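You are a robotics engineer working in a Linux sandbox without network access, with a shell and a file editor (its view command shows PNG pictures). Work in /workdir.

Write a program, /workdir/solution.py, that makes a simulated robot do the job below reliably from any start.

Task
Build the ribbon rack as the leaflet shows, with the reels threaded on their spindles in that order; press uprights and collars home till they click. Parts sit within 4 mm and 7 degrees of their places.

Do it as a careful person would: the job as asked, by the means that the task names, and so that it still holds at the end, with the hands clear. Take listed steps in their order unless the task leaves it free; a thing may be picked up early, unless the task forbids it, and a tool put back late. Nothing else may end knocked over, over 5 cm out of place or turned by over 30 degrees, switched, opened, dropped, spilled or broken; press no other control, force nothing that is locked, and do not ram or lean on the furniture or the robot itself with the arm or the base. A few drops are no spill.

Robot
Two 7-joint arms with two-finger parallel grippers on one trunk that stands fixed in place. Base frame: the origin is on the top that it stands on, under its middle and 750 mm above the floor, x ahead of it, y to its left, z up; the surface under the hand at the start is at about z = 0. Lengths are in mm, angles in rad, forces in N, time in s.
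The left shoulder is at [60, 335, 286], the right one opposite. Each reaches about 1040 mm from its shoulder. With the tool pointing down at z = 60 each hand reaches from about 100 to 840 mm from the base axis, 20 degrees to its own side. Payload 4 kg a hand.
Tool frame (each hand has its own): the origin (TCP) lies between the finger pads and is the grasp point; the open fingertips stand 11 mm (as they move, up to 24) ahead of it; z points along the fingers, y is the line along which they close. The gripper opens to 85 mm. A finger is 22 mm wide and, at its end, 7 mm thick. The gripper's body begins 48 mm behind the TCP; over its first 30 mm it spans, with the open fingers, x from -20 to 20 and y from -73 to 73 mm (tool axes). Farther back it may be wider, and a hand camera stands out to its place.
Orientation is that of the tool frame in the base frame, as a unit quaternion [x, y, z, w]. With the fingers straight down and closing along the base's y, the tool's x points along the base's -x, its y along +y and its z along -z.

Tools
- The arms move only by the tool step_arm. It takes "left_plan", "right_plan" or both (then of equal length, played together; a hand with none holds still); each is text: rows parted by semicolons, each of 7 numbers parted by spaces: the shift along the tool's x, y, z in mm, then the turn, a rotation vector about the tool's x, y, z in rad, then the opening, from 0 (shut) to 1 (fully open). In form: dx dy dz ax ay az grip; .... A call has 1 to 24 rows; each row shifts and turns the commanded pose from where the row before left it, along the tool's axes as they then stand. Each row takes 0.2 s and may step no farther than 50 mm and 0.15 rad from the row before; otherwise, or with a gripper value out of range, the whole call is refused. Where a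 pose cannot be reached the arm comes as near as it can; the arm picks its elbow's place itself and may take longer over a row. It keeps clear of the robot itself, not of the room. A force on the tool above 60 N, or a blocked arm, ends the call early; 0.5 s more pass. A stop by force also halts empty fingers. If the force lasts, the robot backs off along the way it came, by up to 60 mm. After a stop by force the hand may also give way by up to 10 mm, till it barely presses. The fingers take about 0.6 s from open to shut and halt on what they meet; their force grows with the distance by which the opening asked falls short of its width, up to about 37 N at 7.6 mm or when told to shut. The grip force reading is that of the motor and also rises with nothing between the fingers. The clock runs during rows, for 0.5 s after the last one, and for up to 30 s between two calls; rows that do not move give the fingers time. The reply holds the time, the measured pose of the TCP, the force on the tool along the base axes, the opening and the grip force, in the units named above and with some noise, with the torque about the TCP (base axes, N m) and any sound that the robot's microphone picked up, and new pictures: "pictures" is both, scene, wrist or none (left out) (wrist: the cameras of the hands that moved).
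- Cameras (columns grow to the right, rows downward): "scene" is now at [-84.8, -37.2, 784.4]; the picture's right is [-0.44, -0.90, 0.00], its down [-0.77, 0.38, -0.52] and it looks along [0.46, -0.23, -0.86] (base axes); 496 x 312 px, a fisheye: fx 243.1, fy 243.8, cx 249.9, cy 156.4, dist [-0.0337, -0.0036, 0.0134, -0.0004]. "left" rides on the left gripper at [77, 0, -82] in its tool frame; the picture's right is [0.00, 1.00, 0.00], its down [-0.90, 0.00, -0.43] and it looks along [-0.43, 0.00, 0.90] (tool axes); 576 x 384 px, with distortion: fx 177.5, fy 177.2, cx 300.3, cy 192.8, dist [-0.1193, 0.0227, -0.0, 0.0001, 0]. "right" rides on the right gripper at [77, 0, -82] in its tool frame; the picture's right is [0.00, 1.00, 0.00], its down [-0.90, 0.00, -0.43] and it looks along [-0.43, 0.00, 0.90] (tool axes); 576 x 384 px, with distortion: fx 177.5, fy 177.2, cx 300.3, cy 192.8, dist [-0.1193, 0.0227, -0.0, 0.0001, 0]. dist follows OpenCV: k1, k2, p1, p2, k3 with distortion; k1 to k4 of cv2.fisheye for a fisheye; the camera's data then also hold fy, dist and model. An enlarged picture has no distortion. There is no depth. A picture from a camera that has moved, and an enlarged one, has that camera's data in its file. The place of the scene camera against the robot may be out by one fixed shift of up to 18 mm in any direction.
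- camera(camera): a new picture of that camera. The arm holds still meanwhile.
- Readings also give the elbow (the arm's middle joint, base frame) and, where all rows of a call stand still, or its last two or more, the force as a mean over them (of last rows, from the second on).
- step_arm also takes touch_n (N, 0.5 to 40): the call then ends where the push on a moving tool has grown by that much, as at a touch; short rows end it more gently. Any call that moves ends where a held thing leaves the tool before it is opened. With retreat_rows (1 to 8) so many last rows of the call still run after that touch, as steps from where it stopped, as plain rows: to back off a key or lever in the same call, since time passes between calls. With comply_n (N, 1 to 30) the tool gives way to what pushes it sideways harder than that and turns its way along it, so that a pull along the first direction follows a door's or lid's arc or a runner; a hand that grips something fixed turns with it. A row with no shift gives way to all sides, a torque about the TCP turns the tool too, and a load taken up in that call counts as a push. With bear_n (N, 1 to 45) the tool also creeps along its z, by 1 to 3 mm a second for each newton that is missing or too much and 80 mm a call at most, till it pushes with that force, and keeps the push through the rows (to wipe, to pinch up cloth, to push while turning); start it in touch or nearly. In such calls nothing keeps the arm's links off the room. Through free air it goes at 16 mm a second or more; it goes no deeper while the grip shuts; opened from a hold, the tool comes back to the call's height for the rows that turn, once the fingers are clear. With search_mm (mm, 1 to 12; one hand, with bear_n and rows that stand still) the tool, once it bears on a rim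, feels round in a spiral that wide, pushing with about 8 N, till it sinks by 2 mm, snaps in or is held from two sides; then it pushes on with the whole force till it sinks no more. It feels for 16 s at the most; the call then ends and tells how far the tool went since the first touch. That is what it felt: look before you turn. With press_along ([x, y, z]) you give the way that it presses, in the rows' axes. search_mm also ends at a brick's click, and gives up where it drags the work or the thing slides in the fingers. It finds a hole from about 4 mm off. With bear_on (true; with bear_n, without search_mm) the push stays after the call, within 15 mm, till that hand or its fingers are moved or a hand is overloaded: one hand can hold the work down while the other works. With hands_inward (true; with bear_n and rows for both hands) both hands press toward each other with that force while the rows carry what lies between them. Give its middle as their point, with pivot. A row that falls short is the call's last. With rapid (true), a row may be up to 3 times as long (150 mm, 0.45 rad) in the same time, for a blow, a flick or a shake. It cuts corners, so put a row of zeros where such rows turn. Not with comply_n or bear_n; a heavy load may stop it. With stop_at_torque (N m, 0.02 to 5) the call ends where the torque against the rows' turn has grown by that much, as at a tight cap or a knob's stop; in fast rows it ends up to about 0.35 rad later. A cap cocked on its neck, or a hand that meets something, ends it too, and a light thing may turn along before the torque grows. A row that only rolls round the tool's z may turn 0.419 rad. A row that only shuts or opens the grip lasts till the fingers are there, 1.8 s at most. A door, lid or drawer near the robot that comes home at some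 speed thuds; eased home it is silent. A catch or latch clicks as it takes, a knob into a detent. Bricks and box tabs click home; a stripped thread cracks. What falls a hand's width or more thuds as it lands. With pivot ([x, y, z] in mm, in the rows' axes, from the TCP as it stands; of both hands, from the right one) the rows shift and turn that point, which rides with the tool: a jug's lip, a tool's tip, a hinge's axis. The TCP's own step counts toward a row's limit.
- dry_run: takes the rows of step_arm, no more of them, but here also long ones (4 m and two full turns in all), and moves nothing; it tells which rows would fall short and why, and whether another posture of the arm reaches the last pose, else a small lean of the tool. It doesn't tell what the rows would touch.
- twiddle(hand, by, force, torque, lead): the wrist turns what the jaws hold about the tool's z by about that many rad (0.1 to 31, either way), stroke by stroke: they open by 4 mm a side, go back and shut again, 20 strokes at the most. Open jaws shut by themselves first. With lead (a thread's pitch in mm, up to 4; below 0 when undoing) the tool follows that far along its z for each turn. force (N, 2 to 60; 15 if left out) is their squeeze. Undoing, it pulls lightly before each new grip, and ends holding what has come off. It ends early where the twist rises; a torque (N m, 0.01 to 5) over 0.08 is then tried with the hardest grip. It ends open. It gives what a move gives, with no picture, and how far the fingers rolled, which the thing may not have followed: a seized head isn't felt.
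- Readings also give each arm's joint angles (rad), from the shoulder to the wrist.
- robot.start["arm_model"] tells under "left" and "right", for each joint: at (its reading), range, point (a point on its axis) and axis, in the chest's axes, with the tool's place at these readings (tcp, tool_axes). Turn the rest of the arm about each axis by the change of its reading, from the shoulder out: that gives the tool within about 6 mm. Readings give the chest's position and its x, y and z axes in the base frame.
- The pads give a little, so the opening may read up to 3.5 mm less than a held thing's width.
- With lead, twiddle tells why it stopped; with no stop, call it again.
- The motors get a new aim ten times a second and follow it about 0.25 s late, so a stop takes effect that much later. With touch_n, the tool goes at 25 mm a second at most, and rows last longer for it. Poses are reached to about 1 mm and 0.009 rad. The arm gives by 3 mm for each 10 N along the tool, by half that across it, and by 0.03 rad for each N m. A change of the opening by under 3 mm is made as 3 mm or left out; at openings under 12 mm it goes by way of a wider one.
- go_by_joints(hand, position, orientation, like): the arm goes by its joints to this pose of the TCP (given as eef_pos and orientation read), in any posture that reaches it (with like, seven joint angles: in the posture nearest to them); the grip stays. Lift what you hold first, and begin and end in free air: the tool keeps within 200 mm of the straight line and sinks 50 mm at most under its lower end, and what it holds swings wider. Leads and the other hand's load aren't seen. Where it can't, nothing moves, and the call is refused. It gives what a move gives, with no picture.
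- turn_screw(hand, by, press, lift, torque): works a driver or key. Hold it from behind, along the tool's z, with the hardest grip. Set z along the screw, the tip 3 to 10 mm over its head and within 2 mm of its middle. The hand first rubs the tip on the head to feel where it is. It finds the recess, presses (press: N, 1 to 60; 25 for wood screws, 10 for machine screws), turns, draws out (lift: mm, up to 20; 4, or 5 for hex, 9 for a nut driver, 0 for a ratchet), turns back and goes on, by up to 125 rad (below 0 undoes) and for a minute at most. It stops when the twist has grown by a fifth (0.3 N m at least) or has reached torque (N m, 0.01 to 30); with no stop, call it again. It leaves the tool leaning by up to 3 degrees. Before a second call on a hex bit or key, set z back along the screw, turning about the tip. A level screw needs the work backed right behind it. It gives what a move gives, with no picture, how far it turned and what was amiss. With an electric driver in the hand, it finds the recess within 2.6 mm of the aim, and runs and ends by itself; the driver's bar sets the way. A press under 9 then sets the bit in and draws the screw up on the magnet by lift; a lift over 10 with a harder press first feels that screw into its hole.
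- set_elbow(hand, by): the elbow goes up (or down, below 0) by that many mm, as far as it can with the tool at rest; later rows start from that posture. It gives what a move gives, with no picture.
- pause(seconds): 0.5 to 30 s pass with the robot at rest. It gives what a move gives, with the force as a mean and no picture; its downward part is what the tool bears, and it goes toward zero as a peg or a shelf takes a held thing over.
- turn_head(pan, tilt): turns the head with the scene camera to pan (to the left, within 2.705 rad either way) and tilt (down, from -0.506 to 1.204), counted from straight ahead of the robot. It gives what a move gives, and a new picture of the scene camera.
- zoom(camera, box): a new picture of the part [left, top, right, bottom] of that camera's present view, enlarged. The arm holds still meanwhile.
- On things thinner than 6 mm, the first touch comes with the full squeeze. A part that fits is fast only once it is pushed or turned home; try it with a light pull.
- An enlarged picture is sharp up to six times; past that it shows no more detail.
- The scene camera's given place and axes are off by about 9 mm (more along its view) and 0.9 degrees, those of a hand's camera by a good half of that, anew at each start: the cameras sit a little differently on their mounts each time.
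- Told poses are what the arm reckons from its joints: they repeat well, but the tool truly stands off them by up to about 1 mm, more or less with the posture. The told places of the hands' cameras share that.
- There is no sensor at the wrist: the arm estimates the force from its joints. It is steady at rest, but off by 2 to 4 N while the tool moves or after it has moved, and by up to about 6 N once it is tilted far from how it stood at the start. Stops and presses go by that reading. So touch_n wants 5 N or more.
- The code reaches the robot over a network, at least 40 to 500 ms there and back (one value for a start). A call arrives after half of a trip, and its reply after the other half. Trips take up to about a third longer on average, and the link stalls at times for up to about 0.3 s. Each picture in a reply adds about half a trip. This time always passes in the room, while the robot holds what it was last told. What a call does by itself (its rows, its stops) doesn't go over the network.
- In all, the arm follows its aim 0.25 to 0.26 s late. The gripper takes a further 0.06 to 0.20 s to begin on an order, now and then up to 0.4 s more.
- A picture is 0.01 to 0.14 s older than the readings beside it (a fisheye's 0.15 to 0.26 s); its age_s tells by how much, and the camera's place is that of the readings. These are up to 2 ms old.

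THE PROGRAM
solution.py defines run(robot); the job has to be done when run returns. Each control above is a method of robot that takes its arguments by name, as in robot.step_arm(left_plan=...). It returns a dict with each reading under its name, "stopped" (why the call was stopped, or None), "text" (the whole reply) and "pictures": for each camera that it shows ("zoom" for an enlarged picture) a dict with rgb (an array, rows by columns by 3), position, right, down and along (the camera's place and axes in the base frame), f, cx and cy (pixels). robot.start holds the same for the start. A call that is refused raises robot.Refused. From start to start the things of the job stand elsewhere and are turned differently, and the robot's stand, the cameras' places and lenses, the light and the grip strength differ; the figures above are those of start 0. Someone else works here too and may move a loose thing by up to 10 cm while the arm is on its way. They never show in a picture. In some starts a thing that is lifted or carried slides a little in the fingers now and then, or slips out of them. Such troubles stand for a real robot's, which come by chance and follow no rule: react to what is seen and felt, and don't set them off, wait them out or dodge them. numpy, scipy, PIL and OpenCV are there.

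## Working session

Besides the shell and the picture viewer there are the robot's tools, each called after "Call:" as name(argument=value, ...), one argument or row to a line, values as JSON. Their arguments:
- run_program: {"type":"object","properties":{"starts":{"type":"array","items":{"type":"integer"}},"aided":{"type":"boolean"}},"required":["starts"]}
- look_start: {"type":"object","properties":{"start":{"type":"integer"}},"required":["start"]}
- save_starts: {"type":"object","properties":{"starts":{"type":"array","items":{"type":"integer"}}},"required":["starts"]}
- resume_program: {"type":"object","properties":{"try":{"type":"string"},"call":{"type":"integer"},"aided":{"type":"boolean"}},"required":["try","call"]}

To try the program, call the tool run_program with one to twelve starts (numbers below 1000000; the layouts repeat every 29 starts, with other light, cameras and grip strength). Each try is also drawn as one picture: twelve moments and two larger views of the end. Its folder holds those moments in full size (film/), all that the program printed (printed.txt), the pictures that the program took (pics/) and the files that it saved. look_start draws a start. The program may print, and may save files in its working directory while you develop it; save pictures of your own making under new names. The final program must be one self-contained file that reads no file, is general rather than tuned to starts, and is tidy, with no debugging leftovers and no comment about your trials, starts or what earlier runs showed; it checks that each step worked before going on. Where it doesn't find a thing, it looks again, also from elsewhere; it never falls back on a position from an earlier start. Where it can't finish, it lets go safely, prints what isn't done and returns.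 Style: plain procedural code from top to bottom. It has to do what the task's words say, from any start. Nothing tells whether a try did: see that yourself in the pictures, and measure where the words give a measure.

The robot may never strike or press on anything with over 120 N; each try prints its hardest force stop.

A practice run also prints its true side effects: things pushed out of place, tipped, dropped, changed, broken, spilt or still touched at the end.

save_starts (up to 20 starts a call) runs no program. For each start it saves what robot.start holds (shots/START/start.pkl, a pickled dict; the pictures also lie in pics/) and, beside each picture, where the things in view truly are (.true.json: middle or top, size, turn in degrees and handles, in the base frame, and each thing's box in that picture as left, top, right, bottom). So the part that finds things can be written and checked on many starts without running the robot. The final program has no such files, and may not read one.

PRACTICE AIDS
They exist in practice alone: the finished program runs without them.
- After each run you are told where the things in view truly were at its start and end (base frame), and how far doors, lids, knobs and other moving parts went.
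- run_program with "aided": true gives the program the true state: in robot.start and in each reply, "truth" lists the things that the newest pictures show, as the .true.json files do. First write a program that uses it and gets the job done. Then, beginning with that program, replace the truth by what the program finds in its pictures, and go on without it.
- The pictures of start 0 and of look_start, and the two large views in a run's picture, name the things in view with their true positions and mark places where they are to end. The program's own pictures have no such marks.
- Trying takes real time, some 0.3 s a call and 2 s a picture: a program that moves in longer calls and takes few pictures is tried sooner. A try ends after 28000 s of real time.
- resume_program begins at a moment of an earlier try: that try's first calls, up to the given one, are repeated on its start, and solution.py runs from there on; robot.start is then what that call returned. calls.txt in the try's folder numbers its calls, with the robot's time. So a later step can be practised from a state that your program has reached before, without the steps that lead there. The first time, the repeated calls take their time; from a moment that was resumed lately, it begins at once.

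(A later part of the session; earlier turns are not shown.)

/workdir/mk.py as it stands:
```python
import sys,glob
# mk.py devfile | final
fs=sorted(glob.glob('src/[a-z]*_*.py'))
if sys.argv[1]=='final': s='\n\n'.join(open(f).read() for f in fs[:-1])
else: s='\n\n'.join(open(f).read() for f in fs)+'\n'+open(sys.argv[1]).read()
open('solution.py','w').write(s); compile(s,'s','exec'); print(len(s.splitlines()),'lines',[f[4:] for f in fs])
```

```bash
cd /workdir; grep -n "no way to carry" runs/033_start*/log.txt | head; ls runs/033_start9; grep -n -i -B6 -A14 "no way to carry" runs/033_start9/log.txt | cut -c1-220 | head -70
```

```text
runs/033_start13/log.txt:561:[501 t940.5] TROUBLE there is no way to carry the lower roll
runs/033_start2/log.txt:385:[348 t701.4] TROUBLE there is no way to carry the purple
runs/033_start9/log.txt:767:[632 t1365.8] TROUBLE there is no way to carry the lower roll
calls.txt
cases.pkl
film
film.png
log.txt
pics
printed.txt
sheet.pkl
solution.py
761-  627 step_arm left 5r  t1354.6 p[485.4, -322.2, 156.3] e[ 0.5  0.1 -0.2] F[2.3, 0.4, -4.7] w53.6 q[ 0.4  1.6 -1.1  0.5 -0.3  1.2  1.8] 
762-  628 step_arm left 22r  t1359.9 p[511.9, -177.4, 231.4] e[ 1.4  0.2 -0.1] F[1.5, -2.3, -3.7] w53.6 q[ 0.4  1.2 -0.6  0.4 -0.3  1.7 -0.6] 
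763-  629 step_arm left 21r  t1364.8 p[533.7, -57.0, 128.9] e[ 1.8  0.1 -0.2] F[1.6, -0.4, -2.9] w53.6 q[ 0.4  1.2 -0.2  0.6 -0.2  1.7 -2.3] 
764-  630 step_arm left 1r  t1365.8 p[531.9, -56.9, 129.6] e[0.  0.2 0.5] F[1.8, -0.7, -4.0] w53.6 q[ 0.4  1.2 -0.2  0.6 -0.2  1.7 -2.3] 
765-[631 t1365.8] fit 216 k238 c631 held lower roll 0.96 d[  0.5  -1.9 -12.2] r[4.3 1.9 0.8] at [ 547.6 -175.4  112.4]
766-[632 t1365.8] fit 217 k239 c632 rest rack 0.84 d[-0.3  0.2 -0.2] r[-0.1  0.1 -0.1] at [ 510.1 -103.6   -0. ]
767:[632 t1365.8] TROUBLE there is no way to carry the lower roll
768-  633 step_arm left 18r  t1373.6 p[475.1, 179.0, 75.0] e[-0.2  0.1 -0.1] F[1.8, -1.9, -2.4] w53.6 q[-0.   0.7 -0.3  1.8 -0.1  0.7 -1.6] 
769-[634 t1373.6] fit 218 k240 c634 held lower roll 0.94 d[-3.6  0.5  0.5] r[-0.   0.  -1.8] at [471.4  59.1  66.7]
770-  635 step_arm left 1r  t1375.2 p[474.9, 179.3, 76.0] e[-0.2  0.8  1.3] F[1.9, -1.2, -1.4] w53.6 q[-0.   0.7 -0.3  1.8 -0.1  0.7 -1.7] 
771-  636 step_arm left 1r  t1376.2 p[475.5, 177.6, 73.8] e[ 0.4 -0.9 -0.9] F[1.1, -1.5, -1.5] w53.6 q[ 0.   0.7 -0.3  1.8 -0.1  0.7 -1.7] 
772-  637 step_arm left 11r {'touch_n': 6.0} t1379.1 p[475.1, 177.5, 43.2] e[ 0.  -1.   0.9] F[0.9, -0.3, -0.5] w53.6 q[ 0.   0.7 -0.3  1.9 -0.1  0.6 -1.6] 
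773-  638 step_arm left 3r  t1380.6 p[475.5, 177.3, 42.2] e[ 0.4 -1.2 -0.1] F[1.3, -0.8, -1.7] w59.3 q[ 0.   0.7 -0.3  1.9 -0.1  0.6 -1.6] 
774-  639 step_arm left 4r  t1382.1 p[480.3, 194.2, 110.2] e[ 0.6 -0.7 -0. ] F[0.0, -1.1, -1.9] w59.3 q[-0.   0.6 -0.2  1.8 -0.1  0.8 -1.6] 
775-  640 step_arm left 5r  t1383.8 p[480.9, 194.3, 200.2] e[ 1.2 -0.6  0.2] F[1.5, -0.9, -1.1] w59.3 q[-0.   0.5 -0.3  1.7 -0.1  1.  -1.7] 
776-  641 step_arm left 3r  t1385.5 p[480.9, 194.3, 199.8] e[ 1.2 -0.6 -0.2] F[1.6, -0.9, -1.0] w85.3 q[-0.   0.5 -0.3  1.7 -0.1  1.  -1.7] 
777-  642 step_arm left 18r  t1389.9 p[515.7, 195.8, 272.1] e[ 1.2 -0.7 -0.4] F[1.6, -0.2, -0.6] w85.3 q[-0.3  0.6 -0.8  1.4  0.3  1.3  0.3] 
778-  643 step_arm left 18r  t1394.2 p[550.7, 196.9, 344.8] e[ 1.5 -1.1 -0.2] F[0.5, 0.1, -0.9] w85.3 q[-0.3  0.8 -1.3  1.1  0.8  1.8  2.4] 
779-  644 step_arm left 1r  t1395.2 p[549.6, 198.2, 346.0] e[0.4 0.2 1. ] F[0.5, -1.3, -0.1] w85.3 q[-0.3  0.8 -1.3  1.1  0.8  1.8  2.3] 
780-  647 step_arm left 7r  t1398.0 p[549.4, 8.6, 345.2] e[0.1 0.6 0.2] F[0.6, -1.1, -0.5] w85.3 q[ 0.3  0.9 -1.2  0.7  0.8  1.9  2.2] 
781-  650 step_arm left 21r  t1403.7 p[439.9, 561.0, 346.0] e[-0.1  1.   1. ] F[0.9, -2.0, -0.3] w85.3 q[-1.2  0.5 -1.2  1.3  0.5  1.6  1.7] 
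```

```bash
cd /workdir; python3 mk.py final; python3 -m pyflakes solution.py 2>&1 | head; grep -n "open(\|pickle\|imwrite\|\.save(" solution.py; grep -n "print(" solution.py; awk 'length>130' solution.py | wc -l
```

```text
2333 lines ['a_shapes.py', 'b_motion.py', 'c_vision.py', 'd_look.py', 'da_survey.py', 'db_search.py', 'e_handle.py', 'f_steps.py', 'g_main.py', 'z_dev.py']
python3.13: No module named pyflakes
2171:                print(f'While clearing the hands: {trouble}.')
2180:            print(f'Looking again: {trouble}.')
2325:        print('The rack is built.')
2327:        print(f"Stopped, because {trouble}. Not done: {', '.join(step[0] for step in steps)}.")
2333:        print(f'The hands are not parked: {trouble}.')
0
```

Call:
run_program(
  starts=[1001,1002,1003,1004,1005,1006,1007,1008,1009,1010,1011,1012],
)

```text
start 1001: the program ran to its end; ended at 1005 s after 534 calls; force stops 0; side effects: none; picture: runs/034_start1001/film.png
truly, at the start (base frame, mm): ribbon rack base middle [475.0, -40.0, 12.0], turned 97.0 degrees; reel spindle middle [597.0, -317.0, 19.0], turned -27.0 degrees; narrow ribbon reel middle [386.0, 225.0, 10.0], turned -148.0 degrees; narrow ribbon reel middle [632.0, 297.0, 18.0], turned 91.0 degrees; narrow ribbon reel middle [548.0, 124.0, 18.0], turned 91.0 degrees; narrow ribbon reel middle [417.0, 312.0, 17.0], turned -46.0 degrees; narrow ribbon reel middle [687.0, 214.0, 15.0], turned 140.0 degrees; reel spindle middle [480.0, -215.0, 84.0], turned 90.0 degrees; wide ribbon reel middle [407.0, 113.0, 18.0], turned -178.0 degrees; wide ribbon reel middle [546.0, 296.0, 21.0], turned 91.0 degrees; wide ribbon reel middle [633.0, -99.0, 13.0], turned -167.0 degrees; wide ribbon reel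 middle [594.0, 204.0, 21.0], turned 151.0 degrees; guide bar middle [709.0, -373.0, 8.0], turned -80.0 degrees; rack upright middle [483.0, -405.0, 69.0], turned 90.0 degrees; rack upright middle [483.0, -345.0, 69.0], turned 90.0 degrees; spindle collar middle [618.0, -416.0, 13.0], turned -86.0 degrees
truly, at the end (base frame, mm): ribbon rack base middle [475.0, -40.0, 12.0], turned 97.0 degrees; reel spindle middle [485.0, -38.0, 69.0], turned -173.0 degrees; narrow ribbon reel middle [429.0, -88.0, 118.0], turned 7.0 degrees; narrow ribbon reel middle [427.0, -68.0, 118.0], turned -173.0 degrees; narrow ribbon reel middle [424.0, -48.0, 118.0], turned -173.0 degrees; narrow ribbon reel middle [422.0, -28.0, 118.0], turned 7.0 degrees; narrow ribbon reel middle [420.0, -7.0, 118.0], turned -173.0 degrees; reel spindle middle [424.0, -45.0, 119.0], turned 7.0 degrees; wide ribbon reel middle [490.0, -78.0, 68.0], turned -173.0 degrees; wide ribbon reel middle [487.0, -53.0, 68.0], turned 7.0 degrees; wide ribbon reel middle [484.0, -29.0, 68.0], turned 7.0 degrees; wide ribbon reel middle [481.0, -2.0, 68.0], turned 7.0 degrees; guide bar middle [532.0, -33.0, 50.0], turned -83.0 degrees; rack upright middle [482.0, -105.0, 72.0], turned 97.0 degrees; rack upright middle [467.0, 26.0, 72.0], turned 97.0 degrees; spindle collar middle [479.0, 16.0, 69.0], turned -173.0 degrees
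Looking again: the upright 2 slipped out.
The rack is built.

start 1002: the program ran to its end; ended at 918 s after 501 calls; force stops 0; side effects: none; picture: runs/034_start1002/film.png
truly, at the start (base frame, mm): ribbon rack base middle [512.0, -29.0, 12.0], turned 91.0 degrees; reel spindle middle [480.0, -275.0, 84.0], turned 90.0 degrees; narrow ribbon reel middle [454.0, 210.0, 18.0], turned 90.0 degrees; narrow ribbon reel middle [626.0, 296.0, 18.0], turned 90.0 degrees; narrow ribbon reel middle [540.0, 124.0, 18.0], turned 90.0 degrees; narrow ribbon reel middle [454.0, 296.0, 18.0], turned 90.0 degrees; narrow ribbon reel middle [625.0, 190.0, 18.0], turned -69.0 degrees; reel spindle middle [510.0, -215.0, 29.0], turned -133.0 degrees; wide ribbon reel middle [376.0, 257.0, 13.0], turned -144.0 degrees; wide ribbon reel middle [540.0, 296.0, 21.0], turned 90.0 degrees; wide ribbon reel middle [664.0, -31.0, 13.0], turned 178.0 degrees; wide ribbon reel middle [540.0, 210.0, 21.0], turned 90.0 degrees; guide bar middle [676.0, -360.0, 12.0], turned -55.0 degrees; rack upright middle [483.0, -405.0, 69.0], turned 90.0 degrees; rack upright middle [483.0, -345.0, 69.0], turned 90.0 degrees; spindle collar middle [604.0, -438.0, 12.0], turned -174.0 degrees
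truly, at the end (base frame, mm): ribbon rack base middle [510.0, -28.0, 12.0], turned 90.0 degrees; reel spindle middle [458.0, -29.0, 119.0], turned 0.0 degrees; narrow ribbon reel middle [459.0, -72.0, 118.0], turned 0.0 degrees; narrow ribbon reel middle [458.0, -52.0, 118.0], turned 0.0 degrees; narrow ribbon reel middle [459.0, -32.0, 118.0], turned 0.0 degrees; narrow ribbon reel middle [458.0, -12.0, 118.0], turned 0.0 degrees; narrow ribbon reel middle [458.0, 9.0, 118.0], turned 0.0 degrees; reel spindle middle [521.0, -29.0, 69.0], turned -180.0 degrees; wide ribbon reel middle [522.0, -70.0, 68.0], turned -180.0 degrees; wide ribbon reel middle [522.0, -45.0, 68.0], turned 0.0 degrees; wide ribbon reel middle [522.0, -20.0, 68.0], turned 0.0 degrees; wide ribbon reel middle [521.0, 6.0, 68.0], turned 0.0 degrees; guide bar middle [569.0, -27.0, 50.0], turned -90.0 degrees; rack upright middle [510.0, -94.0, 72.0], turned 90.0 degrees; rack upright middle [510.0, 38.0, 72.0], turned 90.0 degrees; spindle collar middle [521.0, 24.0, 69.0], turned 0.0 degrees
The rack is built.

start 1003: the program ran to its end; ended at 1024 s after 502 calls; force stops 0; side effects: none; picture: runs/034_start1003/film.png
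truly, at the start (base frame, mm): ribbon rack base middle [524.0, -58.0, 12.0], turned 88.0 degrees; reel spindle middle [591.0, -373.0, 18.0], turned 14.0 degrees; narrow ribbon reel middle [454.0, 210.0, 18.0], turned 90.0 degrees; narrow ribbon reel middle [684.0, 308.0, 15.0], turned 36.0 degrees; narrow ribbon reel middle [540.0, 124.0, 18.0], turned 90.0 degrees; narrow ribbon reel middle [411.0, 281.0, 17.0], turned -178.0 degrees; narrow ribbon reel middle [626.0, 210.0, 18.0], turned 90.0 degrees; reel spindle middle [480.0, -215.0, 84.0], turned 90.0 degrees; wide ribbon reel middle [454.0, 124.0, 21.0], turned 90.0 degrees; wide ribbon reel middle [540.0, 296.0, 21.0], turned 90.0 degrees; wide ribbon reel middle [669.0, 22.0, 13.0], turned 24.0 degrees; wide ribbon reel middle [540.0, 210.0, 21.0], turned 90.0 degrees; guide bar middle [650.0, -310.0, 24.0], turned 90.0 degrees; rack upright middle [483.0, -405.0, 69.0], turned 90.0 degrees; rack upright middle [483.0, -345.0, 69.0], turned 90.0 degrees; spindle collar middle [703.0, -383.0, 5.0], turned -14.0 degrees
truly, at the end (base frame, mm): ribbon rack base middle [523.0, -56.0, 12.0], turned 88.0 degrees; reel spindle middle [534.0, -56.0, 69.0], turned -3.0 degrees; narrow ribbon reel middle [469.0, -97.0, 118.0], turned -2.0 degrees; narrow ribbon reel middle [470.0, -77.0, 118.0], turned -2.0 degrees; narrow ribbon reel middle [471.0, -57.0, 118.0], turned -3.0 degrees; narrow ribbon reel middle [472.0, -37.0, 118.0], turned 178.0 degrees; narrow ribbon reel middle [472.0, -15.0, 118.0], turned -2.0 degrees; reel spindle middle [471.0, -53.0, 119.0], turned -2.0 degrees; wide ribbon reel middle [532.0, -97.0, 68.0], turned -2.0 degrees; wide ribbon reel middle [533.0, -72.0, 68.0], turned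 -2.0 degrees; wide ribbon reel middle [534.0, -46.0, 68.0], turned 177.0 degrees; wide ribbon reel middle [535.0, -20.0, 68.0], turned -3.0 degrees; guide bar middle [581.0, -57.0, 50.0], turned 88.0 degrees; rack upright middle [519.0, -122.0, 72.0], turned 88.0 degrees; rack upright middle [525.0, 10.0, 72.0], turned 87.0 degrees; spindle collar middle [536.0, -3.0, 69.0], turned 177.0 degrees
The rack is built.

start 1004: the program ran to its end; ended at 1116 s after 607 calls; force stops 0; side effects: none; picture: runs/034_start1004/film.png
truly, at the start (base frame, mm): ribbon rack base middle [581.0, -55.0, 12.0], turned -175.0 degrees; reel spindle middle [609.0, -331.0, 19.0], turned 148.0 degrees; narrow ribbon reel middle [454.0, 210.0, 18.0], turned 90.0 degrees; narrow ribbon reel middle [626.0, 296.0, 18.0], turned 90.0 degrees; narrow ribbon reel middle [540.0, 124.0, 18.0], turned 90.0 degrees; narrow ribbon reel middle [406.0, 290.0, 16.0], turned 56.0 degrees; narrow ribbon reel middle [711.0, 271.0, 10.0], turned -42.0 degrees; reel spindle middle [505.0, -220.0, 30.0], turned 24.0 degrees; wide ribbon reel middle [390.0, 114.0, 17.0], turned -130.0 degrees; wide ribbon reel middle [497.0, 286.0, 21.0], turned 152.0 degrees; wide ribbon reel middle [661.0, 103.0, 21.0], turned -178.0 degrees; wide ribbon reel middle [540.0, 210.0, 21.0], turned 90.0 degrees; guide bar middle [689.0, -354.0, 12.0], turned 117.0 degrees; rack upright middle [483.0, -405.0, 69.0], turned 90.0 degrees; rack upright middle [483.0, -345.0, 69.0], turned 90.0 degrees; spindle collar middle [570.0, -280.0, 13.0], turned 90.0 degrees
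truly, at the end (base frame, mm): ribbon rack base middle [580.0, -54.0, 12.0], turned -175.0 degrees; reel spindle middle [580.0, -43.0, 69.0], turned -85.0 degrees; narrow ribbon reel middle [629.0, -102.0, 118.0], turned 95.0 degrees; narrow ribbon reel middle [609.0, -104.0, 118.0], turned 95.0 degrees; narrow ribbon reel middle [589.0, -106.0, 118.0], turned 95.0 degrees; narrow ribbon reel middle [569.0, -108.0, 118.0], turned 95.0 degrees; narrow ribbon reel middle [548.0, -110.0, 118.0], turned 95.0 degrees; reel spindle middle [585.0, -106.0, 119.0], turned 95.0 degrees; wide ribbon reel middle [621.0, -39.0, 68.0], turned 95.0 degrees; wide ribbon reel middle [596.0, -41.0, 68.0], turned -85.0 degrees; wide ribbon reel middle [571.0, -44.0, 68.0], turned -85.0 degrees; wide ribbon reel middle [545.0, -46.0, 68.0], turned -85.0 degrees; guide bar middle [576.0, 4.0, 50.0], turned 5.0 degrees; rack upright middle [646.0, -49.0, 72.0], turned -175.0 degrees; rack upright middle [515.0, -61.0, 72.0], turned -175.0 degrees; spindle collar middle [527.0, -48.0, 69.0], turned -85.0 degrees
Looking again: the green is not where it was.
Looking again: the bar does not sit right.
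The rack is built.

start 1005: the program ran to its end; ended at 970 s after 514 calls; force stops 0; side effects: none; picture: runs/034_start1005/film.png
truly, at the start (base frame, mm): ribbon rack base middle [490.0, -53.0, 12.0], turned 100.0 degrees; reel spindle middle [448.0, -459.0, 14.0], turned 112.0 degrees; narrow ribbon reel middle [395.0, 201.0, 15.0], turned 96.0 degrees; narrow ribbon reel middle [679.0, 299.0, 15.0], turned -9.0 degrees; narrow ribbon reel middle [540.0, 124.0, 18.0], turned 90.0 degrees; narrow ribbon reel middle [467.0, 277.0, 18.0], turned 12.0 degrees; narrow ribbon reel middle [686.0, 211.0, 14.0], turned 102.0 degrees; reel spindle middle [480.0, -215.0, 84.0], turned 90.0 degrees; wide ribbon reel middle [454.0, 124.0, 21.0], turned 90.0 degrees; wide ribbon reel middle [564.0, 302.0, 21.0], turned -115.0 degrees; wide ribbon reel middle [675.0, 75.0, 18.0], turned 160.0 degrees; wide ribbon reel middle [598.0, 205.0, 21.0], turned 17.0 degrees; guide bar middle [625.0, -354.0, 16.0], turned 99.0 degrees; rack upright middle [483.0, -405.0, 69.0], turned 90.0 degrees; rack upright middle [483.0, -345.0, 69.0], turned 90.0 degrees; spindle collar middle [544.0, -281.0, 13.0], turned -141.0 degrees
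truly, at the end (base frame, mm): ribbon rack base middle [489.0, -53.0, 12.0], turned 100.0 degrees; narrow ribbon reel middle [445.0, -103.0, 118.0], turned -170.0 degrees; narrow ribbon reel middle [441.0, -84.0, 118.0], turned 10.0 degrees; narrow ribbon reel middle [438.0, -64.0, 118.0], turned 10.0 degrees; narrow ribbon reel middle [434.0, -44.0, 118.0], turned 10.0 degrees; narrow ribbon reel middle [431.0, -23.0, 118.0], turned -169.0 degrees; reel spindle middle [437.0, -60.0, 119.0], turned 10.0 degrees; wide ribbon reel middle [508.0, -91.0, 68.0], turned 10.0 degrees; wide ribbon reel middle [503.0, -66.0, 68.0], turned -170.0 degrees; wide ribbon reel middle [499.0, -42.0, 68.0], turned 10.0 degrees; wide ribbon reel middle [494.0, -16.0, 68.0], turned -171.0 degrees; guide bar middle [546.0, -42.0, 50.0], turned 100.0 degrees; rack upright middle [499.0, -118.0, 72.0], turned 100.0 degrees; rack upright middle [477.0, 12.0, 72.0], turned 100.0 degrees; spindle collar middle [491.0, 2.0, 69.0], turned -170.0 degrees; spindle collar middle [428.0, -8.0, 119.0], turned 10.0 degrees
The rack is built.

start 1006: the program ran to its end; ended at 1029 s after 576 calls; force stops 0; side effects: none; picture: runs/034_start1006/film.png
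truly, at the start (base frame, mm): ribbon rack base middle [488.0, -46.0, 12.0], turned 85.0 degrees; reel spindle middle [596.0, -317.0, 19.0], turned 64.0 degrees; narrow ribbon reel middle [405.0, 218.0, 16.0], turned 100.0 degrees; narrow ribbon reel middle [626.0, 296.0, 18.0], turned 90.0 degrees; narrow ribbon reel middle [540.0, 124.0, 18.0], turned 90.0 degrees; narrow ribbon reel middle [433.0, 300.0, 18.0], turned -73.0 degrees; narrow ribbon reel middle [707.0, 216.0, 10.0], turned -111.0 degrees; reel spindle middle [480.0, -215.0, 84.0], turned 90.0 degrees; wide ribbon reel middle [411.0, 144.0, 20.0], turned 84.0 degrees; wide ribbon reel middle [540.0, 296.0, 21.0], turned 90.0 degrees; wide ribbon reel middle [677.0, -29.0, 13.0], turned -126.0 degrees; wide ribbon reel middle [572.0, 220.0, 21.0], turned 101.0 degrees; guide bar middle [674.0, -347.0, 12.0], turned -60.0 degrees; rack upright middle [483.0, -405.0, 69.0], turned 90.0 degrees; rack upright middle [483.0, -345.0, 69.0], turned 90.0 degrees; spindle collar middle [570.0, -280.0, 13.0], turned 90.0 degrees
truly, at the end (base frame, mm): ribbon rack base middle [486.0, -46.0, 12.0], turned 86.0 degrees; reel spindle middle [498.0, -47.0, 69.0], turned 175.0 degrees; narrow ribbon reel middle [432.0, -85.0, 118.0], turned 176.0 degrees; narrow ribbon reel middle [434.0, -65.0, 118.0], turned 176.0 degrees; narrow ribbon reel middle [435.0, -45.0, 118.0], turned 176.0 degrees; narrow ribbon reel middle [437.0, -25.0, 118.0], turned -4.0 degrees; narrow ribbon reel middle [439.0, -4.0, 118.0], turned 176.0 degrees; reel spindle middle [436.0, -42.0, 119.0], turned 176.0 degrees; wide ribbon reel middle [494.0, -88.0, 68.0], turned -5.0 degrees; wide ribbon reel middle [496.0, -63.0, 68.0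], turned -5.0 degrees; wide ribbon reel middle [498.0, -38.0, 68.0], turned 175.0 degrees; wide ribbon reel middle [501.0, -13.0, 68.0], turned -5.0 degrees; guide bar middle [544.0, -50.0, 50.0], turned 85.0 degrees; rack upright middle [481.0, -111.0, 72.0], turned 86.0 degrees; rack upright middle [491.0, 20.0, 72.0], turned 86.0 degrees; spindle collar middle [502.0, 6.0, 69.0], turned -5.0 degrees
Looking again: the red is not where it was.
Looking again: there is no way to carry the lower roll.
The rack is built.

start 1007: the program ran to its end; ended at 1105 s after 565 calls; force stops 0; side effects: none; picture: runs/034_start1007/film.png
truly, at the start (base frame, mm): ribbon rack base middle [499.0, -56.0, 12.0], turned 85.0 degrees; reel spindle middle [534.0, -282.0, 27.0], turned -128.0 degrees; narrow ribbon reel middle [391.0, 214.0, 14.0], turned -55.0 degrees; narrow ribbon reel middle [697.0, 195.0, 10.0], turned -1.0 degrees; narrow ribbon reel middle [526.0, 161.0, 18.0], turned -39.0 degrees; narrow ribbon reel middle [465.0, 304.0, 18.0], turned 96.0 degrees; narrow ribbon reel middle [691.0, 308.0, 14.0], turned -90.0 degrees; reel spindle middle [503.0, -221.0, 30.0], turned -112.0 degrees; wide ribbon reel middle [433.0, 110.0, 21.0], turned 150.0 degrees; wide ribbon reel middle [540.0, 296.0, 21.0], turned 90.0 degrees; wide ribbon reel middle [651.0, -35.0, 13.0], turned -176.0 degrees; wide ribbon reel middle [618.0, 201.0, 21.0], turned 30.0 degrees; guide bar middle [653.0, -345.0, 13.0], turned 18.0 degrees; rack upright middle [483.0, -405.0, 69.0], turned 90.0 degrees; rack upright middle [483.0, -345.0, 69.0], turned 90.0 degrees; spindle collar middle [412.0, -442.0, 10.0], turned -180.0 degrees
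truly, at the end (base frame, mm): ribbon rack base middle [497.0, -56.0, 12.0], turned 85.0 degrees; reel spindle middle [446.0, -51.0, 119.0], turned 175.0 degrees; narrow ribbon reel middle [442.0, -94.0, 118.0], turned -5.0 degrees; narrow ribbon reel middle [444.0, -74.0, 118.0], turned -5.0 degrees; narrow ribbon reel middle [446.0, -55.0, 118.0], turned -5.0 degrees; narrow ribbon reel middle [447.0, -35.0, 118.0], turned 175.0 degrees; narrow ribbon reel middle [449.0, -13.0, 118.0], turned -5.0 degrees; reel spindle middle [507.0, -58.0, 69.0], turned -5.0 degrees; wide ribbon reel middle [504.0, -98.0, 68.0], turned -5.0 degrees; wide ribbon reel middle [506.0, -72.0, 68.0], turned -4.0 degrees; wide ribbon reel middle [508.0, -47.0, 68.0], turned -5.0 degrees; wide ribbon reel middle [510.0, -22.0, 68.0], turned -5.0 degrees; guide bar middle [555.0, -61.0, 50.0], turned 85.0 degrees; rack upright middle [490.0, -121.0, 72.0], turned 85.0 degrees; rack upright middle [502.0, 10.0, 72.0], turned 85.0 degrees; spindle collar middle [512.0, -4.0, 69.0], turned -5.0 degrees
The rack is built.

start 1008: the program ran to its end; ended at 5188 s after 2228 calls; force stops 0; side effects: reel red on the floor; reel orange on the floor; reel yellow on the floor; reel blue on the floor; ribbon rod1 on the floor; picture: runs/034_start1008/film.png
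truly, at the start (base frame, mm): ribbon rack base middle [481.0, -41.0, 12.0], turned 85.0 degrees; reel spindle middle [495.0, -485.0, 11.0], turned 57.0 degrees; narrow ribbon reel middle [391.0, 221.0, 14.0], turned -175.0 degrees; narrow ribbon reel middle [668.0, 308.0, 17.0], turned 41.0 degrees; narrow ribbon reel middle [542.0, 124.0, 18.0], turned 92.0 degrees; narrow ribbon reel middle [450.0, 293.0, 18.0], turned 92.0 degrees; narrow ribbon reel middle [657.0, 216.0, 18.0], turned -79.0 degrees; reel spindle middle [511.0, -216.0, 16.0], turned -162.0 degrees; wide ribbon reel middle [438.0, 121.0, 21.0], turned 58.0 degrees; wide ribbon reel middle [536.0, 296.0, 21.0], turned 92.0 degrees; wide ribbon reel middle [676.0, -82.0, 13.0], turned 10.0 degrees; wide ribbon reel middle [539.0, 210.0, 21.0], turned 92.0 degrees; guide bar middle [646.0, -431.0, 12.0], turned -65.0 degrees; rack upright middle [484.0, -410.0, 69.0], turned 91.0 degrees; rack upright middle [483.0, -350.0, 69.0], turned 91.0 degrees; spindle collar middle [530.0, -292.0, 13.0], turned 159.0 degrees
truly, at the end (base frame, mm): ribbon rack base middle [481.0, -41.0, 12.0], turned 85.0 degrees; reel spindle middle [495.0, -485.0, 11.0], turned 57.0 degrees; narrow ribbon reel middle [1594.0, 751.0, -724.0], turned -126.0 degrees; narrow ribbon reel middle [1662.0, 693.0, -724.0], turned -119.0 degrees; narrow ribbon reel middle [1651.0, 353.0, -740.0], turned 54.0 degrees; narrow ribbon reel middle [2214.0, 1234.0, 157.0], turned -141.0 degrees; narrow ribbon reel middle [1571.0, 564.0, -740.0], turned -128.0 degrees; reel spindle middle [1616.0, 732.0, -725.0], turned 50.0 degrees; wide ribbon reel middle [438.0, 121.0, 21.0], turned 58.0 degrees; wide ribbon reel middle [536.0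, 296.0, 21.0], turned 92.0 degrees; wide ribbon reel middle [676.0, -82.0, 13.0], turned 10.0 degrees; wide ribbon reel middle [539.0, 210.0, 21.0], turned 92.0 degrees; guide bar middle [647.0, -431.0, 12.0], turned -65.0 degrees; rack upright middle [475.0, -107.0, 72.0], turned 85.0 degrees; rack upright middle [486.0, 25.0, 72.0], turned 85.0 degrees; spindle collar middle [531.0, -292.0, 13.0], turned 159.0 degrees
Looking again: the upper roll slipped out.
Looking again: the spindle 1 is not to be seen.
Looking again: the spindle 1 is not to be seen.
Looking again: the spindle 1 is not to be seen.
Looking again: the spindle 1 is not to be seen.
Looking again: the spindle 1 is not to be seen.
Looking again: the spindle 1 is not to be seen.
Looking again: the spindle 1 is not to be seen.
Looking again: the spindle 1 is not to be seen.
Looking again: the spindle 1 is not to be seen.
Stopped, because the spindle 1 is not to be seen. Not done: threading and laying in the upper roll, threading and laying in the lower roll, laying in the bar, the last look.

start 1009: the program ran to its end; ended at 1171 s after 633 calls; force stops 0; side effects: none; picture: runs/034_start1009/film.png
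truly, at the start (base frame, mm): ribbon rack base middle [473.0, -52.0, 12.0], turned -95.0 degrees; reel spindle middle [717.0, -234.0, 11.0], turned 175.0 degrees; narrow ribbon reel middle [380.0, 230.0, 10.0], turned 173.0 degrees; narrow ribbon reel middle [680.0, 300.0, 15.0], turned 146.0 degrees; narrow ribbon reel middle [540.0, 124.0, 18.0], turned 90.0 degrees; narrow ribbon reel middle [456.0, 314.0, 18.0], turned -102.0 degrees; narrow ribbon reel middle [709.0, 193.0, 10.0], turned 78.0 degrees; reel spindle middle [480.0, -215.0, 84.0], turned 90.0 degrees; wide ribbon reel middle [426.0, 126.0, 21.0], turned 120.0 degrees; wide ribbon reel middle [568.0, 315.0, 21.0], turned -173.0 degrees; wide ribbon reel middle [674.0, -12.0, 13.0], turned 146.0 degrees; wide ribbon reel middle [523.0, 215.0, 21.0], turned 44.0 degrees; guide bar middle [671.0, -389.0, 12.0], turned 48.0 degrees; rack upright middle [483.0, -405.0, 69.0], turned 90.0 degrees; rack upright middle [483.0, -345.0, 69.0], turned 90.0 degrees; spindle collar middle [542.0, -289.0, 13.0], turned 72.0 degrees
truly, at the end (base frame, mm): ribbon rack base middle [473.0, -53.0, 12.0], turned -95.0 degrees; reel spindle middle [461.0, -52.0, 69.0], turned -5.0 degrees; narrow ribbon reel middle [529.0, -13.0, 118.0], turned 175.0 degrees; narrow ribbon reel middle [526.0, -33.0, 118.0], turned 175.0 degrees; narrow ribbon reel middle [524.0, -53.0, 118.0], turned -5.0 degrees; narrow ribbon reel middle [523.0, -73.0, 118.0], turned 175.0 degrees; narrow ribbon reel middle [521.0, -95.0, 118.0], turned -5.0 degrees; reel spindle middle [524.0, -57.0, 119.0], turned -5.0 degrees; wide ribbon reel middle [465.0, -11.0, 68.0], turned -5.0 degrees; wide ribbon reel middle [463.0, -36.0, 68.0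], turned -5.0 degrees; wide ribbon reel middle [460.0, -61.0, 68.0], turned -5.0 degrees; wide ribbon reel middle [458.0, -87.0, 68.0], turned 175.0 degrees; guide bar middle [415.0, -47.0, 50.0], turned 85.0 degrees; rack upright middle [479.0, 13.0, 72.0], turned -95.0 degrees; rack upright middle [467.0, -118.0, 72.0], turned -95.0 degrees; spindle collar middle [456.0, -105.0, 69.0], turned -5.0 degrees
Looking again: the upright 2 slipped out.
Looking again: the fingers missed the collar 1.
The rack is built.

start 1010: the program ran to its end; ended at 1035 s after 571 calls; force stops 0; side effects: none; picture: runs/034_start1010/film.png
truly, at the start (base frame, mm): ribbon rack base middle [482.0, -68.0, 12.0], turned -95.0 degrees; reel spindle middle [480.0, -275.0, 84.0], turned 90.0 degrees; narrow ribbon reel middle [394.0, 204.0, 14.0], turned -158.0 degrees; narrow ribbon reel middle [681.0, 291.0, 15.0], turned 22.0 degrees; narrow ribbon reel middle [540.0, 124.0, 18.0], turned 90.0 degrees; narrow ribbon reel middle [454.0, 296.0, 18.0], turned 90.0 degrees; narrow ribbon reel middle [626.0, 210.0, 18.0], turned 90.0 degrees; reel spindle middle [480.0, -215.0, 84.0], turned 90.0 degrees; wide ribbon reel middle [408.0, 101.0, 19.0], turned -122.0 degrees; wide ribbon reel middle [583.0, 288.0, 21.0], turned 119.0 degrees; wide ribbon reel middle [636.0, -18.0, 13.0], turned 80.0 degrees; wide ribbon reel middle [540.0, 210.0, 21.0], turned 90.0 degrees; guide bar middle [598.0, -366.0, 14.0], turned -80.0 degrees; rack upright middle [483.0, -405.0, 69.0], turned 90.0 degrees; rack upright middle [483.0, -345.0, 69.0], turned 90.0 degrees; spindle collar middle [663.0, -320.0, 13.0], turned 61.0 degrees
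truly, at the end (base frame, mm): ribbon rack base middle [483.0, -68.0, 12.0], turned -95.0 degrees; reel spindle middle [533.0, -74.0, 119.0], turned -6.0 degrees; narrow ribbon reel middle [538.0, -30.0, 118.0], turned 175.0 degrees; narrow ribbon reel middle [536.0, -50.0, 118.0], turned -6.0 degrees; narrow ribbon reel middle [534.0, -70.0, 118.0], turned -6.0 degrees; narrow ribbon reel middle [532.0, -90.0, 118.0], turned -6.0 degrees; narrow ribbon reel middle [530.0, -111.0, 118.0], turned -6.0 degrees; reel spindle middle [472.0, -68.0, 69.0], turned 175.0 degrees; wide ribbon reel middle [476.0, -27.0, 68.0], turned 175.0 degrees; wide ribbon reel middle [473.0, -52.0, 68.0], turned -5.0 degrees; wide ribbon reel middle [471.0, -77.0, 68.0], turned -5.0 degrees; wide ribbon reel middle [468.0, -103.0, 68.0], turned -6.0 degrees; guide bar middle [425.0, -62.0, 50.0], turned -95.0 degrees; rack upright middle [489.0, -2.0, 72.0], turned -95.0 degrees; rack upright middle [477.0, -133.0, 72.0], turned -95.0 degrees; spindle collar middle [467.0, -121.0, 69.0], turned 174.0 degrees
Looking again: the pink slipped out.
The rack is built.

start 1011: the program ran to its end; ended at 1126 s after 577 calls; force stops 0; side effects: none; picture: runs/034_start1011/film.png
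truly, at the start (base frame, mm): ribbon rack base middle [491.0, -62.0, 12.0], turned 87.0 degrees; reel spindle middle [398.0, -462.0, 11.0], turned 57.0 degrees; narrow ribbon reel middle [439.0, 224.0, 18.0], turned -116.0 degrees; narrow ribbon reel middle [711.0, 295.0, 10.0], turned 55.0 degrees; narrow ribbon reel middle [540.0, 124.0, 18.0], turned 90.0 degrees; narrow ribbon reel middle [449.0, 311.0, 18.0], turned 41.0 degrees; narrow ribbon reel middle [626.0, 210.0, 18.0], turned 90.0 degrees; reel spindle middle [480.0, -215.0, 84.0], turned 90.0 degrees; wide ribbon reel middle [419.0, 102.0, 21.0], turned -145.0 degrees; wide ribbon reel middle [540.0, 296.0, 21.0], turned 90.0 degrees; wide ribbon reel middle [651.0, 8.0, 13.0], turned -105.0 degrees; wide ribbon reel middle [540.0, 210.0, 21.0], turned 90.0 degrees; guide bar middle [632.0, -369.0, 14.0], turned 102.0 degrees; rack upright middle [483.0, -405.0, 69.0], turned 90.0 degrees; rack upright middle [483.0, -345.0, 69.0], turned 90.0 degrees; spindle collar middle [603.0, -338.0, 13.0], turned -175.0 degrees
truly, at the end (base frame, mm): ribbon rack base middle [490.0, -62.0, 12.0], turned 87.0 degrees; reel spindle middle [502.0, -62.0, 69.0], turned -3.0 degrees; narrow ribbon reel middle [437.0, -101.0, 118.0], turned 177.0 degrees; narrow ribbon reel middle [438.0, -81.0, 118.0], turned -3.0 degrees; narrow ribbon reel middle [439.0, -61.0, 118.0], turned 177.0 degrees; narrow ribbon reel middle [441.0, -41.0, 118.0], turned -3.0 degrees; narrow ribbon reel middle [442.0, -19.0, 118.0], turned 177.0 degrees; reel spindle middle [440.0, -57.0, 119.0], turned 177.0 degrees; wide ribbon reel middle [500.0, -103.0, 68.0], turned 177.0 degrees; wide ribbon reel middle [501.0, -77.0, 68.0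], turned -3.0 degrees; wide ribbon reel middle [503.0, -51.0, 68.0], turned 177.0 degrees; wide ribbon reel middle [504.0, -26.0, 68.0], turned -3.0 degrees; guide bar middle [549.0, -66.0, 50.0], turned 87.0 degrees; rack upright middle [486.0, -127.0, 72.0], turned 87.0 degrees; rack upright middle [494.0, 4.0, 72.0], turned 86.0 degrees; spindle collar middle [506.0, -8.0, 69.0], turned 177.0 degrees
Looking again: something is in the way of the yellow.
The rack is built.

start 1012: the program ran to its end; ended at 944 s after 487 calls; force stops 0; side effects: none; picture: runs/034_start1012/film.png
truly, at the start (base frame, mm): ribbon rack base middle [501.0, -87.0, 12.0], turned 95.0 degrees; reel spindle middle [480.0, -325.0, 84.0], turned 90.0 degrees; narrow ribbon reel middle [396.0, 166.0, 15.0], turned -49.0 degrees; narrow ribbon reel middle [626.0, 246.0, 18.0], turned 90.0 degrees; narrow ribbon reel middle [540.0, 74.0, 18.0], turned 90.0 degrees; narrow ribbon reel middle [454.0, 246.0, 18.0], turned 90.0 degrees; narrow ribbon reel middle [654.0, 168.0, 18.0], turned 4.0 degrees; reel spindle middle [480.0, -265.0, 84.0], turned 90.0 degrees; wide ribbon reel middle [396.0, 67.0, 17.0], turned 3.0 degrees; wide ribbon reel middle [540.0, 246.0, 21.0], turned 90.0 degrees; wide ribbon reel middle [702.0, -90.0, 13.0], turned 4.0 degrees; wide ribbon reel middle [540.0, 160.0, 21.0], turned 90.0 degrees; guide bar middle [608.0, -429.0, 14.0], turned 97.0 degrees; rack upright middle [483.0, -455.0, 69.0], turned 90.0 degrees; rack upright middle [483.0, -395.0, 69.0], turned 90.0 degrees; spindle collar middle [664.0, -365.0, 13.0], turned -32.0 degrees
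truly, at the end (base frame, mm): ribbon rack base middle [498.0, -85.0, 12.0], turned 94.0 degrees; reel spindle middle [447.0, -90.0, 119.0], turned -176.0 degrees; narrow ribbon reel middle [450.0, -134.0, 118.0], turned 4.0 degrees; narrow ribbon reel middle [448.0, -114.0, 118.0], turned -176.0 degrees; narrow ribbon reel middle [447.0, -94.0, 118.0], turned -176.0 degrees; narrow ribbon reel middle [445.0, -74.0, 118.0], turned -176.0 degrees; narrow ribbon reel middle [444.0, -52.0, 118.0], turned 4.0 degrees; reel spindle middle [509.0, -83.0, 69.0], turned -176.0 degrees; wide ribbon reel middle [511.0, -124.0, 68.0], turned 4.0 degrees; wide ribbon reel middle [510.0, -99.0, 68.0], turned 4.0 degrees; wide ribbon reel middle [506.0, -48.0, 68.0], turned 4.0 degrees; guide bar middle [556.0, -82.0, 50.0], turned 94.0 degrees; rack upright middle [502.0, -151.0, 72.0], turned 94.0 degrees; rack upright middle [493.0, -20.0, 72.0], turned 94.0 degrees; spindle collar middle [505.0, -30.0, 69.0], turned -176.0 degrees; spindle collar middle [443.0, -37.0, 119.0], turned -176.0 degrees
The rack is built.
```

```bash
cd /workdir; ls runs/034_start1008 runs/034_start1008/film; head -c 600 runs/034_start1008/calls.txt; echo; grep -n -i "left the\|pop\|thud\|held thing" runs/034_start1008/calls.txt | cut -c1-260 | head
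```

```text
runs/034_start1008:
calls.txt
film
film.png
pics
printed.txt
solution.py

runs/034_start1008/film:
00_0s.png
01_88s.png
02_257s.png
03_494s.png
04_881s.png
05_1218s.png
06_1873s.png
07_2592s.png
08_3192s.png
09_3737s.png
10_4655s.png
11_5188s.png
1 1.6 s step_arm
2 5.5 s step_arm
3 6.4 s step_arm
4 9.0 s go_by_joints
5 12.8 s step_arm
6 15.2 s go_by_joints
7 18.5 s step_arm
8 18.7 s zoom
9 22.1 s step_arm
10 23.0 s go_by_joints
11 27.0 s step_arm
12 27.2 s zoom
13 35.6 s step_arm
14 35.8 s zoom
15 37.8 s step_arm
16 38.0 s zoom
17 41.4 s step_arm
18 41.6 s zoom
19 45.0 s step_arm
20 45.2 s zoom
21 47.0 s step_arm
22 47.2 s zoom
23 50.1 s step_arm
24 50.3 s zoom
25 58.1 s step_arm
26 59.2 s step_arm
27 61.8 s go_by_joints
28 66.5 s step_arm
29 66.7 s zoom
30 68.5 s step_arm
31 68.7 s zoom
32 72.2 s step_arm
33 72.4 s zoom
34 75.9 s step
```

```bash
cd /workdir; sed -n 255,345p runs/034_start1008/calls.txt | awk '{printf "%s:%s:%s ", $1,$2,substr($4,1,4)}'; echo; ls runs/034_start1008/pics | grep png | sed -n 70,110p | tr '\n' ' '; cat sh2.py; cat dev.py; cat src/z_dev.py | head -110
```

```text
255:510.5:step 256:512.7:step 257:514.6:step 258:519.0:step 259:520.0:step 260:520.2:zoom 261:520.9:zoom 262:522.4:step 263:526.9:step 264:528.4:step 265:530.1:step 266:530.5:zoom 267:535.4:step 268:539.9:step 269:540.9:step 270:543.2:go_b 271:544.9:step 272:548.5:step 273:552.0:step 274:552.2:zoom 275:553.5:step 276:556.5:step 277:558.2:step 278:559.9:step 279:563.9:step 280:564.1:zoom 281:564.7:zoom 282:565.9:step 283:569.0:step 284:570.5:step 285:572.0:step 286:573.1:step 287:574.8:step 288:575.9:step 289:576.8:step 290:579.6:step 291:580.9:step 292:582.2:step 293:583.5:step 294:584.8:step 295:586.1:step 296:587.2:step 297:589.8:step 298:592.8:step 299:593.0:zoom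 300:594.4:step 301:597.4:step 302:598.9:step 303:600.8:step 304:603.1:step 305:604.6:step 306:608.3:step 307:608.5:zoom 308:608.8:zoom 309:611.2:step 310:611.4:zoom 311:611.7:zoom 312:614.1:step 313:614.3:zoom 314:614.6:zoom 315:619.4:step 316:620.3:step 317:622.5:go_b 318:624.2:step 319:628.9:step 320:630.6:step 321:630.8:zoom 322:631.1:zoom 323:633.3:step 324:634.2:step 325:634.4:zoom 326:634.7:zoom 327:637.1:step 328:638.0:step 329:638.2:zoom 330:638.5:zoom 331:643.2:step 332:644.1:step 333:645.5:go_b 334:648.6:step 335:648.9:zoom 336:650.7:step 337:650.9:zoom 338:652.7:step 339:652.9:zoom 340:663.6:step 341:667.7:step 342:671.4:step 343:671.6:zoom 344:673.6:step 345:673.8:zoom 
1092_zoom.png 1096_zoom.png 1100_zoom.png 1103_zoom.png 1106_zoom.png 1108_zoom.png 1113_zoom.png 1115_zoom.png 1119_zoom.png 111_zoom.png 1121_zoom.png 1123_zoom.png 1128_zoom.png 1130_zoom.png 1132_zoom.png 1137_zoom.png 113_zoom.png 1140_zoom.png 1145_zoom.png 1147_zoom.png 1149_zoom.png 1152_zoom.png 1155_zoom.png 1159_zoom.png 1162_zoom.png 1165_zoom.png 1168_zoom.png 1171_zoom.png 1174_zoom.png 1177_zoom.png 1178_zoom.png 117_zoom.png 1180_zoom.png 1181_zoom.png 1183_zoom.png 1184_zoom.png 1189_zoom.png 1190_zoom.png 1192_zoom.png 1193_zoom.png 1195_zoom.png import sys,pickle,cv2,numpy as np,glob
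# sh2.py cols scale run:idx,idx ...
cols=int(sys.argv[1]);sc=float(sys.argv[2]);ims=[]
for a in sys.argv[3:]:
    r,idx=a.split(':');S=pickle.load(open(glob.glob(f'runs/{r}')[0]+'/sheet.pkl','rb'))
    ims+=[cv2.resize(cv2.imdecode(S[int(i)],1),(int(576*sc),int(384*sc)),interpolation=cv2.INTER_AREA if sc<1 else cv2.INTER_CUBIC) for i in idx.split(',')]
while len(ims)%cols: ims.append(ims[0]*0)
cv2.imwrite('/tmp/m.png',np.vstack([np.hstack(ims[i:i+cols]) for i in range(0,len(ims),cols)]))
def dev(robot):
    _run(robot)


# ================================================================ development only
import pickle, time, traceback, os
np.set_printoptions(precision=1, suppress=True, linewidth=200)
LOG = []; SHEET = []; CASES = []; CALLS = [0]
def log(*a): LOG.append(f"[{CALLS[0]} t{STATE['reply']['t']}] " + ' '.join(str(x) for x in a))
class Counting:
    def __init__(s, r): s.r = r; s.start = r.start; s.Refused = r.Refused
    def __getattr__(s, n):
        def f(**k):
            CALLS[0] += 1; r = getattr(s.r, n)(**k)
            if 'left_eef_pos' in r:
                h = k.get('hand') or ('left' if 'left_plan' in k else 'right')
                snd = [l for l in r['text'].split('\n') if not l.startswith(('t:', 'left', 'right', 'chest', 'head'))]
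                opts = {a: b for a, b in k.items() if 'plan' not in a and a != 'hand'} if n == 'step_arm' else ''
                LOG.append(f"  {CALLS[0]} {n} {h} {k.get(h+'_plan','').count(';')+1}r {opts or ''} t{r['t']} p{r[h+'_eef_pos']} e{np.array(r[h+'_eef_pos'])-HANDS[h]['aim'][:3,3]} F{r[h+'_wrist_force']} w{r[h+'_gripper_width']} q{np.array(r[h+'_joint angles'])} {' '.join(snd)[:200]}")
            return r
        return f
def draw(view, part, frame, text):
    im = np.ascontiguousarray(np.clip(view['rgb'], 0, 255).astype(np.uint8))
    for u, v in pixels(view, placed(frame, edges_in(view, part, frame)[:, :3])): cv2.circle(im, (int(u * 16), int(v * 16)), 14, (0, 255, 0), -1, cv2.LINE_AA, 4)
    cv2.putText(im, text, (3, 15), 0, 0.5, (0, 255, 255), 1)
    return im
def state_now():
    return {'PARTS': {n: {k: (v['name'] if k == 'on' and v else v) for k, v in p.items() if k not in ('shape', 'taken_from', 'seats', 'members')} for n, p in PARTS.items()},
            'HANDS': {h: {k: (v['name'] if k == 'held' and v else v) for k, v in s.items() if k != 'lens'} for h, s in HANDS.items()},
            'arms': STATE['arms'], 'shoulders': STATE['shoulders'], 'chest': STATE['chest'], 'calls': CALLS[0],
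            'reply': {k: v for k, v in STATE['reply'].items() if k not in ('pictures', 'truth', 'arm_model')}}
PICS = []
def keep_case(tag, name=None, views=()):
    ids = []
    for v in views:
        if 'id' not in v:
            v['id'] = len(PICS); PICS.append(dict({k: x for k, x in v.items() if k != 'brass'}, rgb=cv2.imencode('.jpg', np.clip(v['rgb'] + .5, 0, 255).astype(np.uint8), [1, 97, cv2.IMWRITE_JPEG_SAMPLING_FACTOR, cv2.IMWRITE_JPEG_SAMPLING_FACTOR_444])[1]))
        ids.append(v['id'])
    CASES.append(dict(state_now(), tag=tag, name=name, views=ids)); return len(CASES) - 1
def note(n, tag, part, before, frame, share, views):
    m = move_between(before, frame)
    text = f"{len(SHEET)} k{n} c{CALLS[0]} {tag} {part['name']} {share:.2f} d{m[:3]} r{np.degrees(m[3:])}"
    log('fit', text, 'at', frame[:3, 3])
    view = max(views, key=lambda v: len(edges_in(v, part, frame)))
    SHEET.append(cv2.imencode('.jpg', draw(view, part, frame, text)[..., ::-1], [1, 88])[1])
_refit, _check_held, _best_fit, _look_round, _find_bench, _choose_grip, _fit_camera = refit, check_held, best_fit, look_round, find_bench, choose_grip, fit_camera
LAST = {}
_fit_held = fit_held
def fit_held(part, view, slide):
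    r = _fit_held(part, view, slide)
    if 'fit' not in LAST or r[1] > LAST['fit'][1]: LAST['fit'] = r; LAST['views'] = [view]
    return r
def refit(part, views, *a):
    n = keep_case('refit', part['name'], views); r = _refit(part, views, *a); note(n, 'rest', part, part['pose'], *r, views); return r
def check_held(hand):
    part = HANDS[hand]['held']; before = part['pose']; state = state_now(); LAST.pop('fit', None); r = _check_held(hand)
    n = keep_case('held', part['name'], LAST['views']); CASES[n].update(state); note(n, 'held', part, before, *LAST['fit'], LAST['views']); return r
def look_round(*a):
    r = _look_round(*a); log('look_round case', keep_case('round', None, r), len(r)); return r
def find_bench():
    r = _find_bench(); log('bench case', keep_case('bench', None, r), {n: (p['pose'][:2, 3], round(yaw_of(p['pose']))) for n, p in PARTS.items()}); return r
def fit_camera(hand, part, views):
    n = keep_case('camera', hand, views); r = _fit_camera(hand, part, views); m = move_between(np.eye(4), HANDS[hand]['correction']); log('camera', n, hand, r, m[:3], np.degrees(m[3:]) * 10); return r
def choose_grip(part, place, hands):
    n = keep_case('grip', part['name']); CASES[n]['place'] = dict(place, on=place['on']['name']); t = time.process_time()
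    h, g = _choose_grip(part, place, hands); log('grip case', n, part['name'], h, 'pitch', round(angle_between(g[:3, 2], -Z)), 'z', round(g[2, 3]), 'cpu', round(time.process_time() - t, 1)); return h, g
_look_closely, _look_down, _take_stock = look_closely, look_down, take_stock
def look_down(*a):
    r = _look_down(*a); LAST['down'] = LAST.get('down', []) + r; return r
def look_closely(part, ray):
    LAST['down'] = []; before = part['pose']; state = state_now(); r = _look_closely(part, ray)
    n = keep_case('close', part['name'], LAST['down']); CASES[n].update(state, ray=ray, before=before, kind=part['kind'])
    for v in LAST['down']: note(n, 'close', part, before, part['pose'], fit(part, [v], freedom(2, 0.5), 2.0)[1], [v]); log('colour', colour_of(v, part) * (1, 100, 100))
    log('close', part['name'], r, len(LAST['down'])); return r
def take_stock():
    _take_stock(); log('stock', keep_case('stock'), 'LOST', list(LOST), {n: (placed(p['pose'], middle_of(p['shape'])).round().tolist(), round(angle_between(p['pose'][:3, 2], Z))) for n, p in PARTS.items() if is_small(p)})
_fit_fallen = fit_fallen
def fit_fallen(part, views, guesses):
    n = keep_case('fallen', part['name'], views); CASES[n].update(kind=part['kind'], spot=part.get('last_seen')); r = _fit_fallen(part, views, guesses)
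    note(n, 'fallen ' + part['kind'].split()[-1], part, r[0], *r, views)
    if part['kind'] in THREADED: log('colours', colour_share(part, views, r[0][None]) * 100)
    return r
DROPS = {}
_travel = travel
def travel(hand, goal):
    part = HANDS[hand]['held']
    if part is not None and DROPS.get(part['name']) is not None:
        f = DROPS.pop(part['name']); found = route(hand, reading(hand, 'joint angles'), HANDS[hand]['aim'], goal, opening_now(hand), load_of(hand))
        play(hand, found[0][:max(1, round(f * len(found[0])))]); log('TEST DROP', part['name'], f, centre_of(part)); print('test drop', part['name'], centre_of(part).round())
        set_opening(hand, grip_width(part) + 14); set_opening(hand, squeeze_for(part))
    return _travel(hand, goal)
_init = Trouble.__init__
def _logged(s, *a): log('TROUBLE', *a); _init(s, *a)
Trouble.__init__ = _logged
_run = globals().get('run')
def run(robot):
    robot = Counting(robot); t0 = time.time()
    try: dev(robot)
    except Exception:
        print(traceback.format_exc()[-600:]); print('\n'.join(l[:200] for l in LOG[-2:]))
    finally:
        print('cpu', round(time.process_time()))
        open('log.txt', 'w').write('\n'.join(LOG)); pickle.dump(SHEET, open('sheet.pkl', 'wb')); pickle.dump((CASES, PICS), open('cases.pkl', 'wb'))
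import builtins, sys
def print(*a):
    builtins.print(*a); e = sys.exc_info()[1]
    if e is not None and not isinstance(e, (Trouble, CameApart)): builtins.print(traceback.format_exc()[-700:])
```

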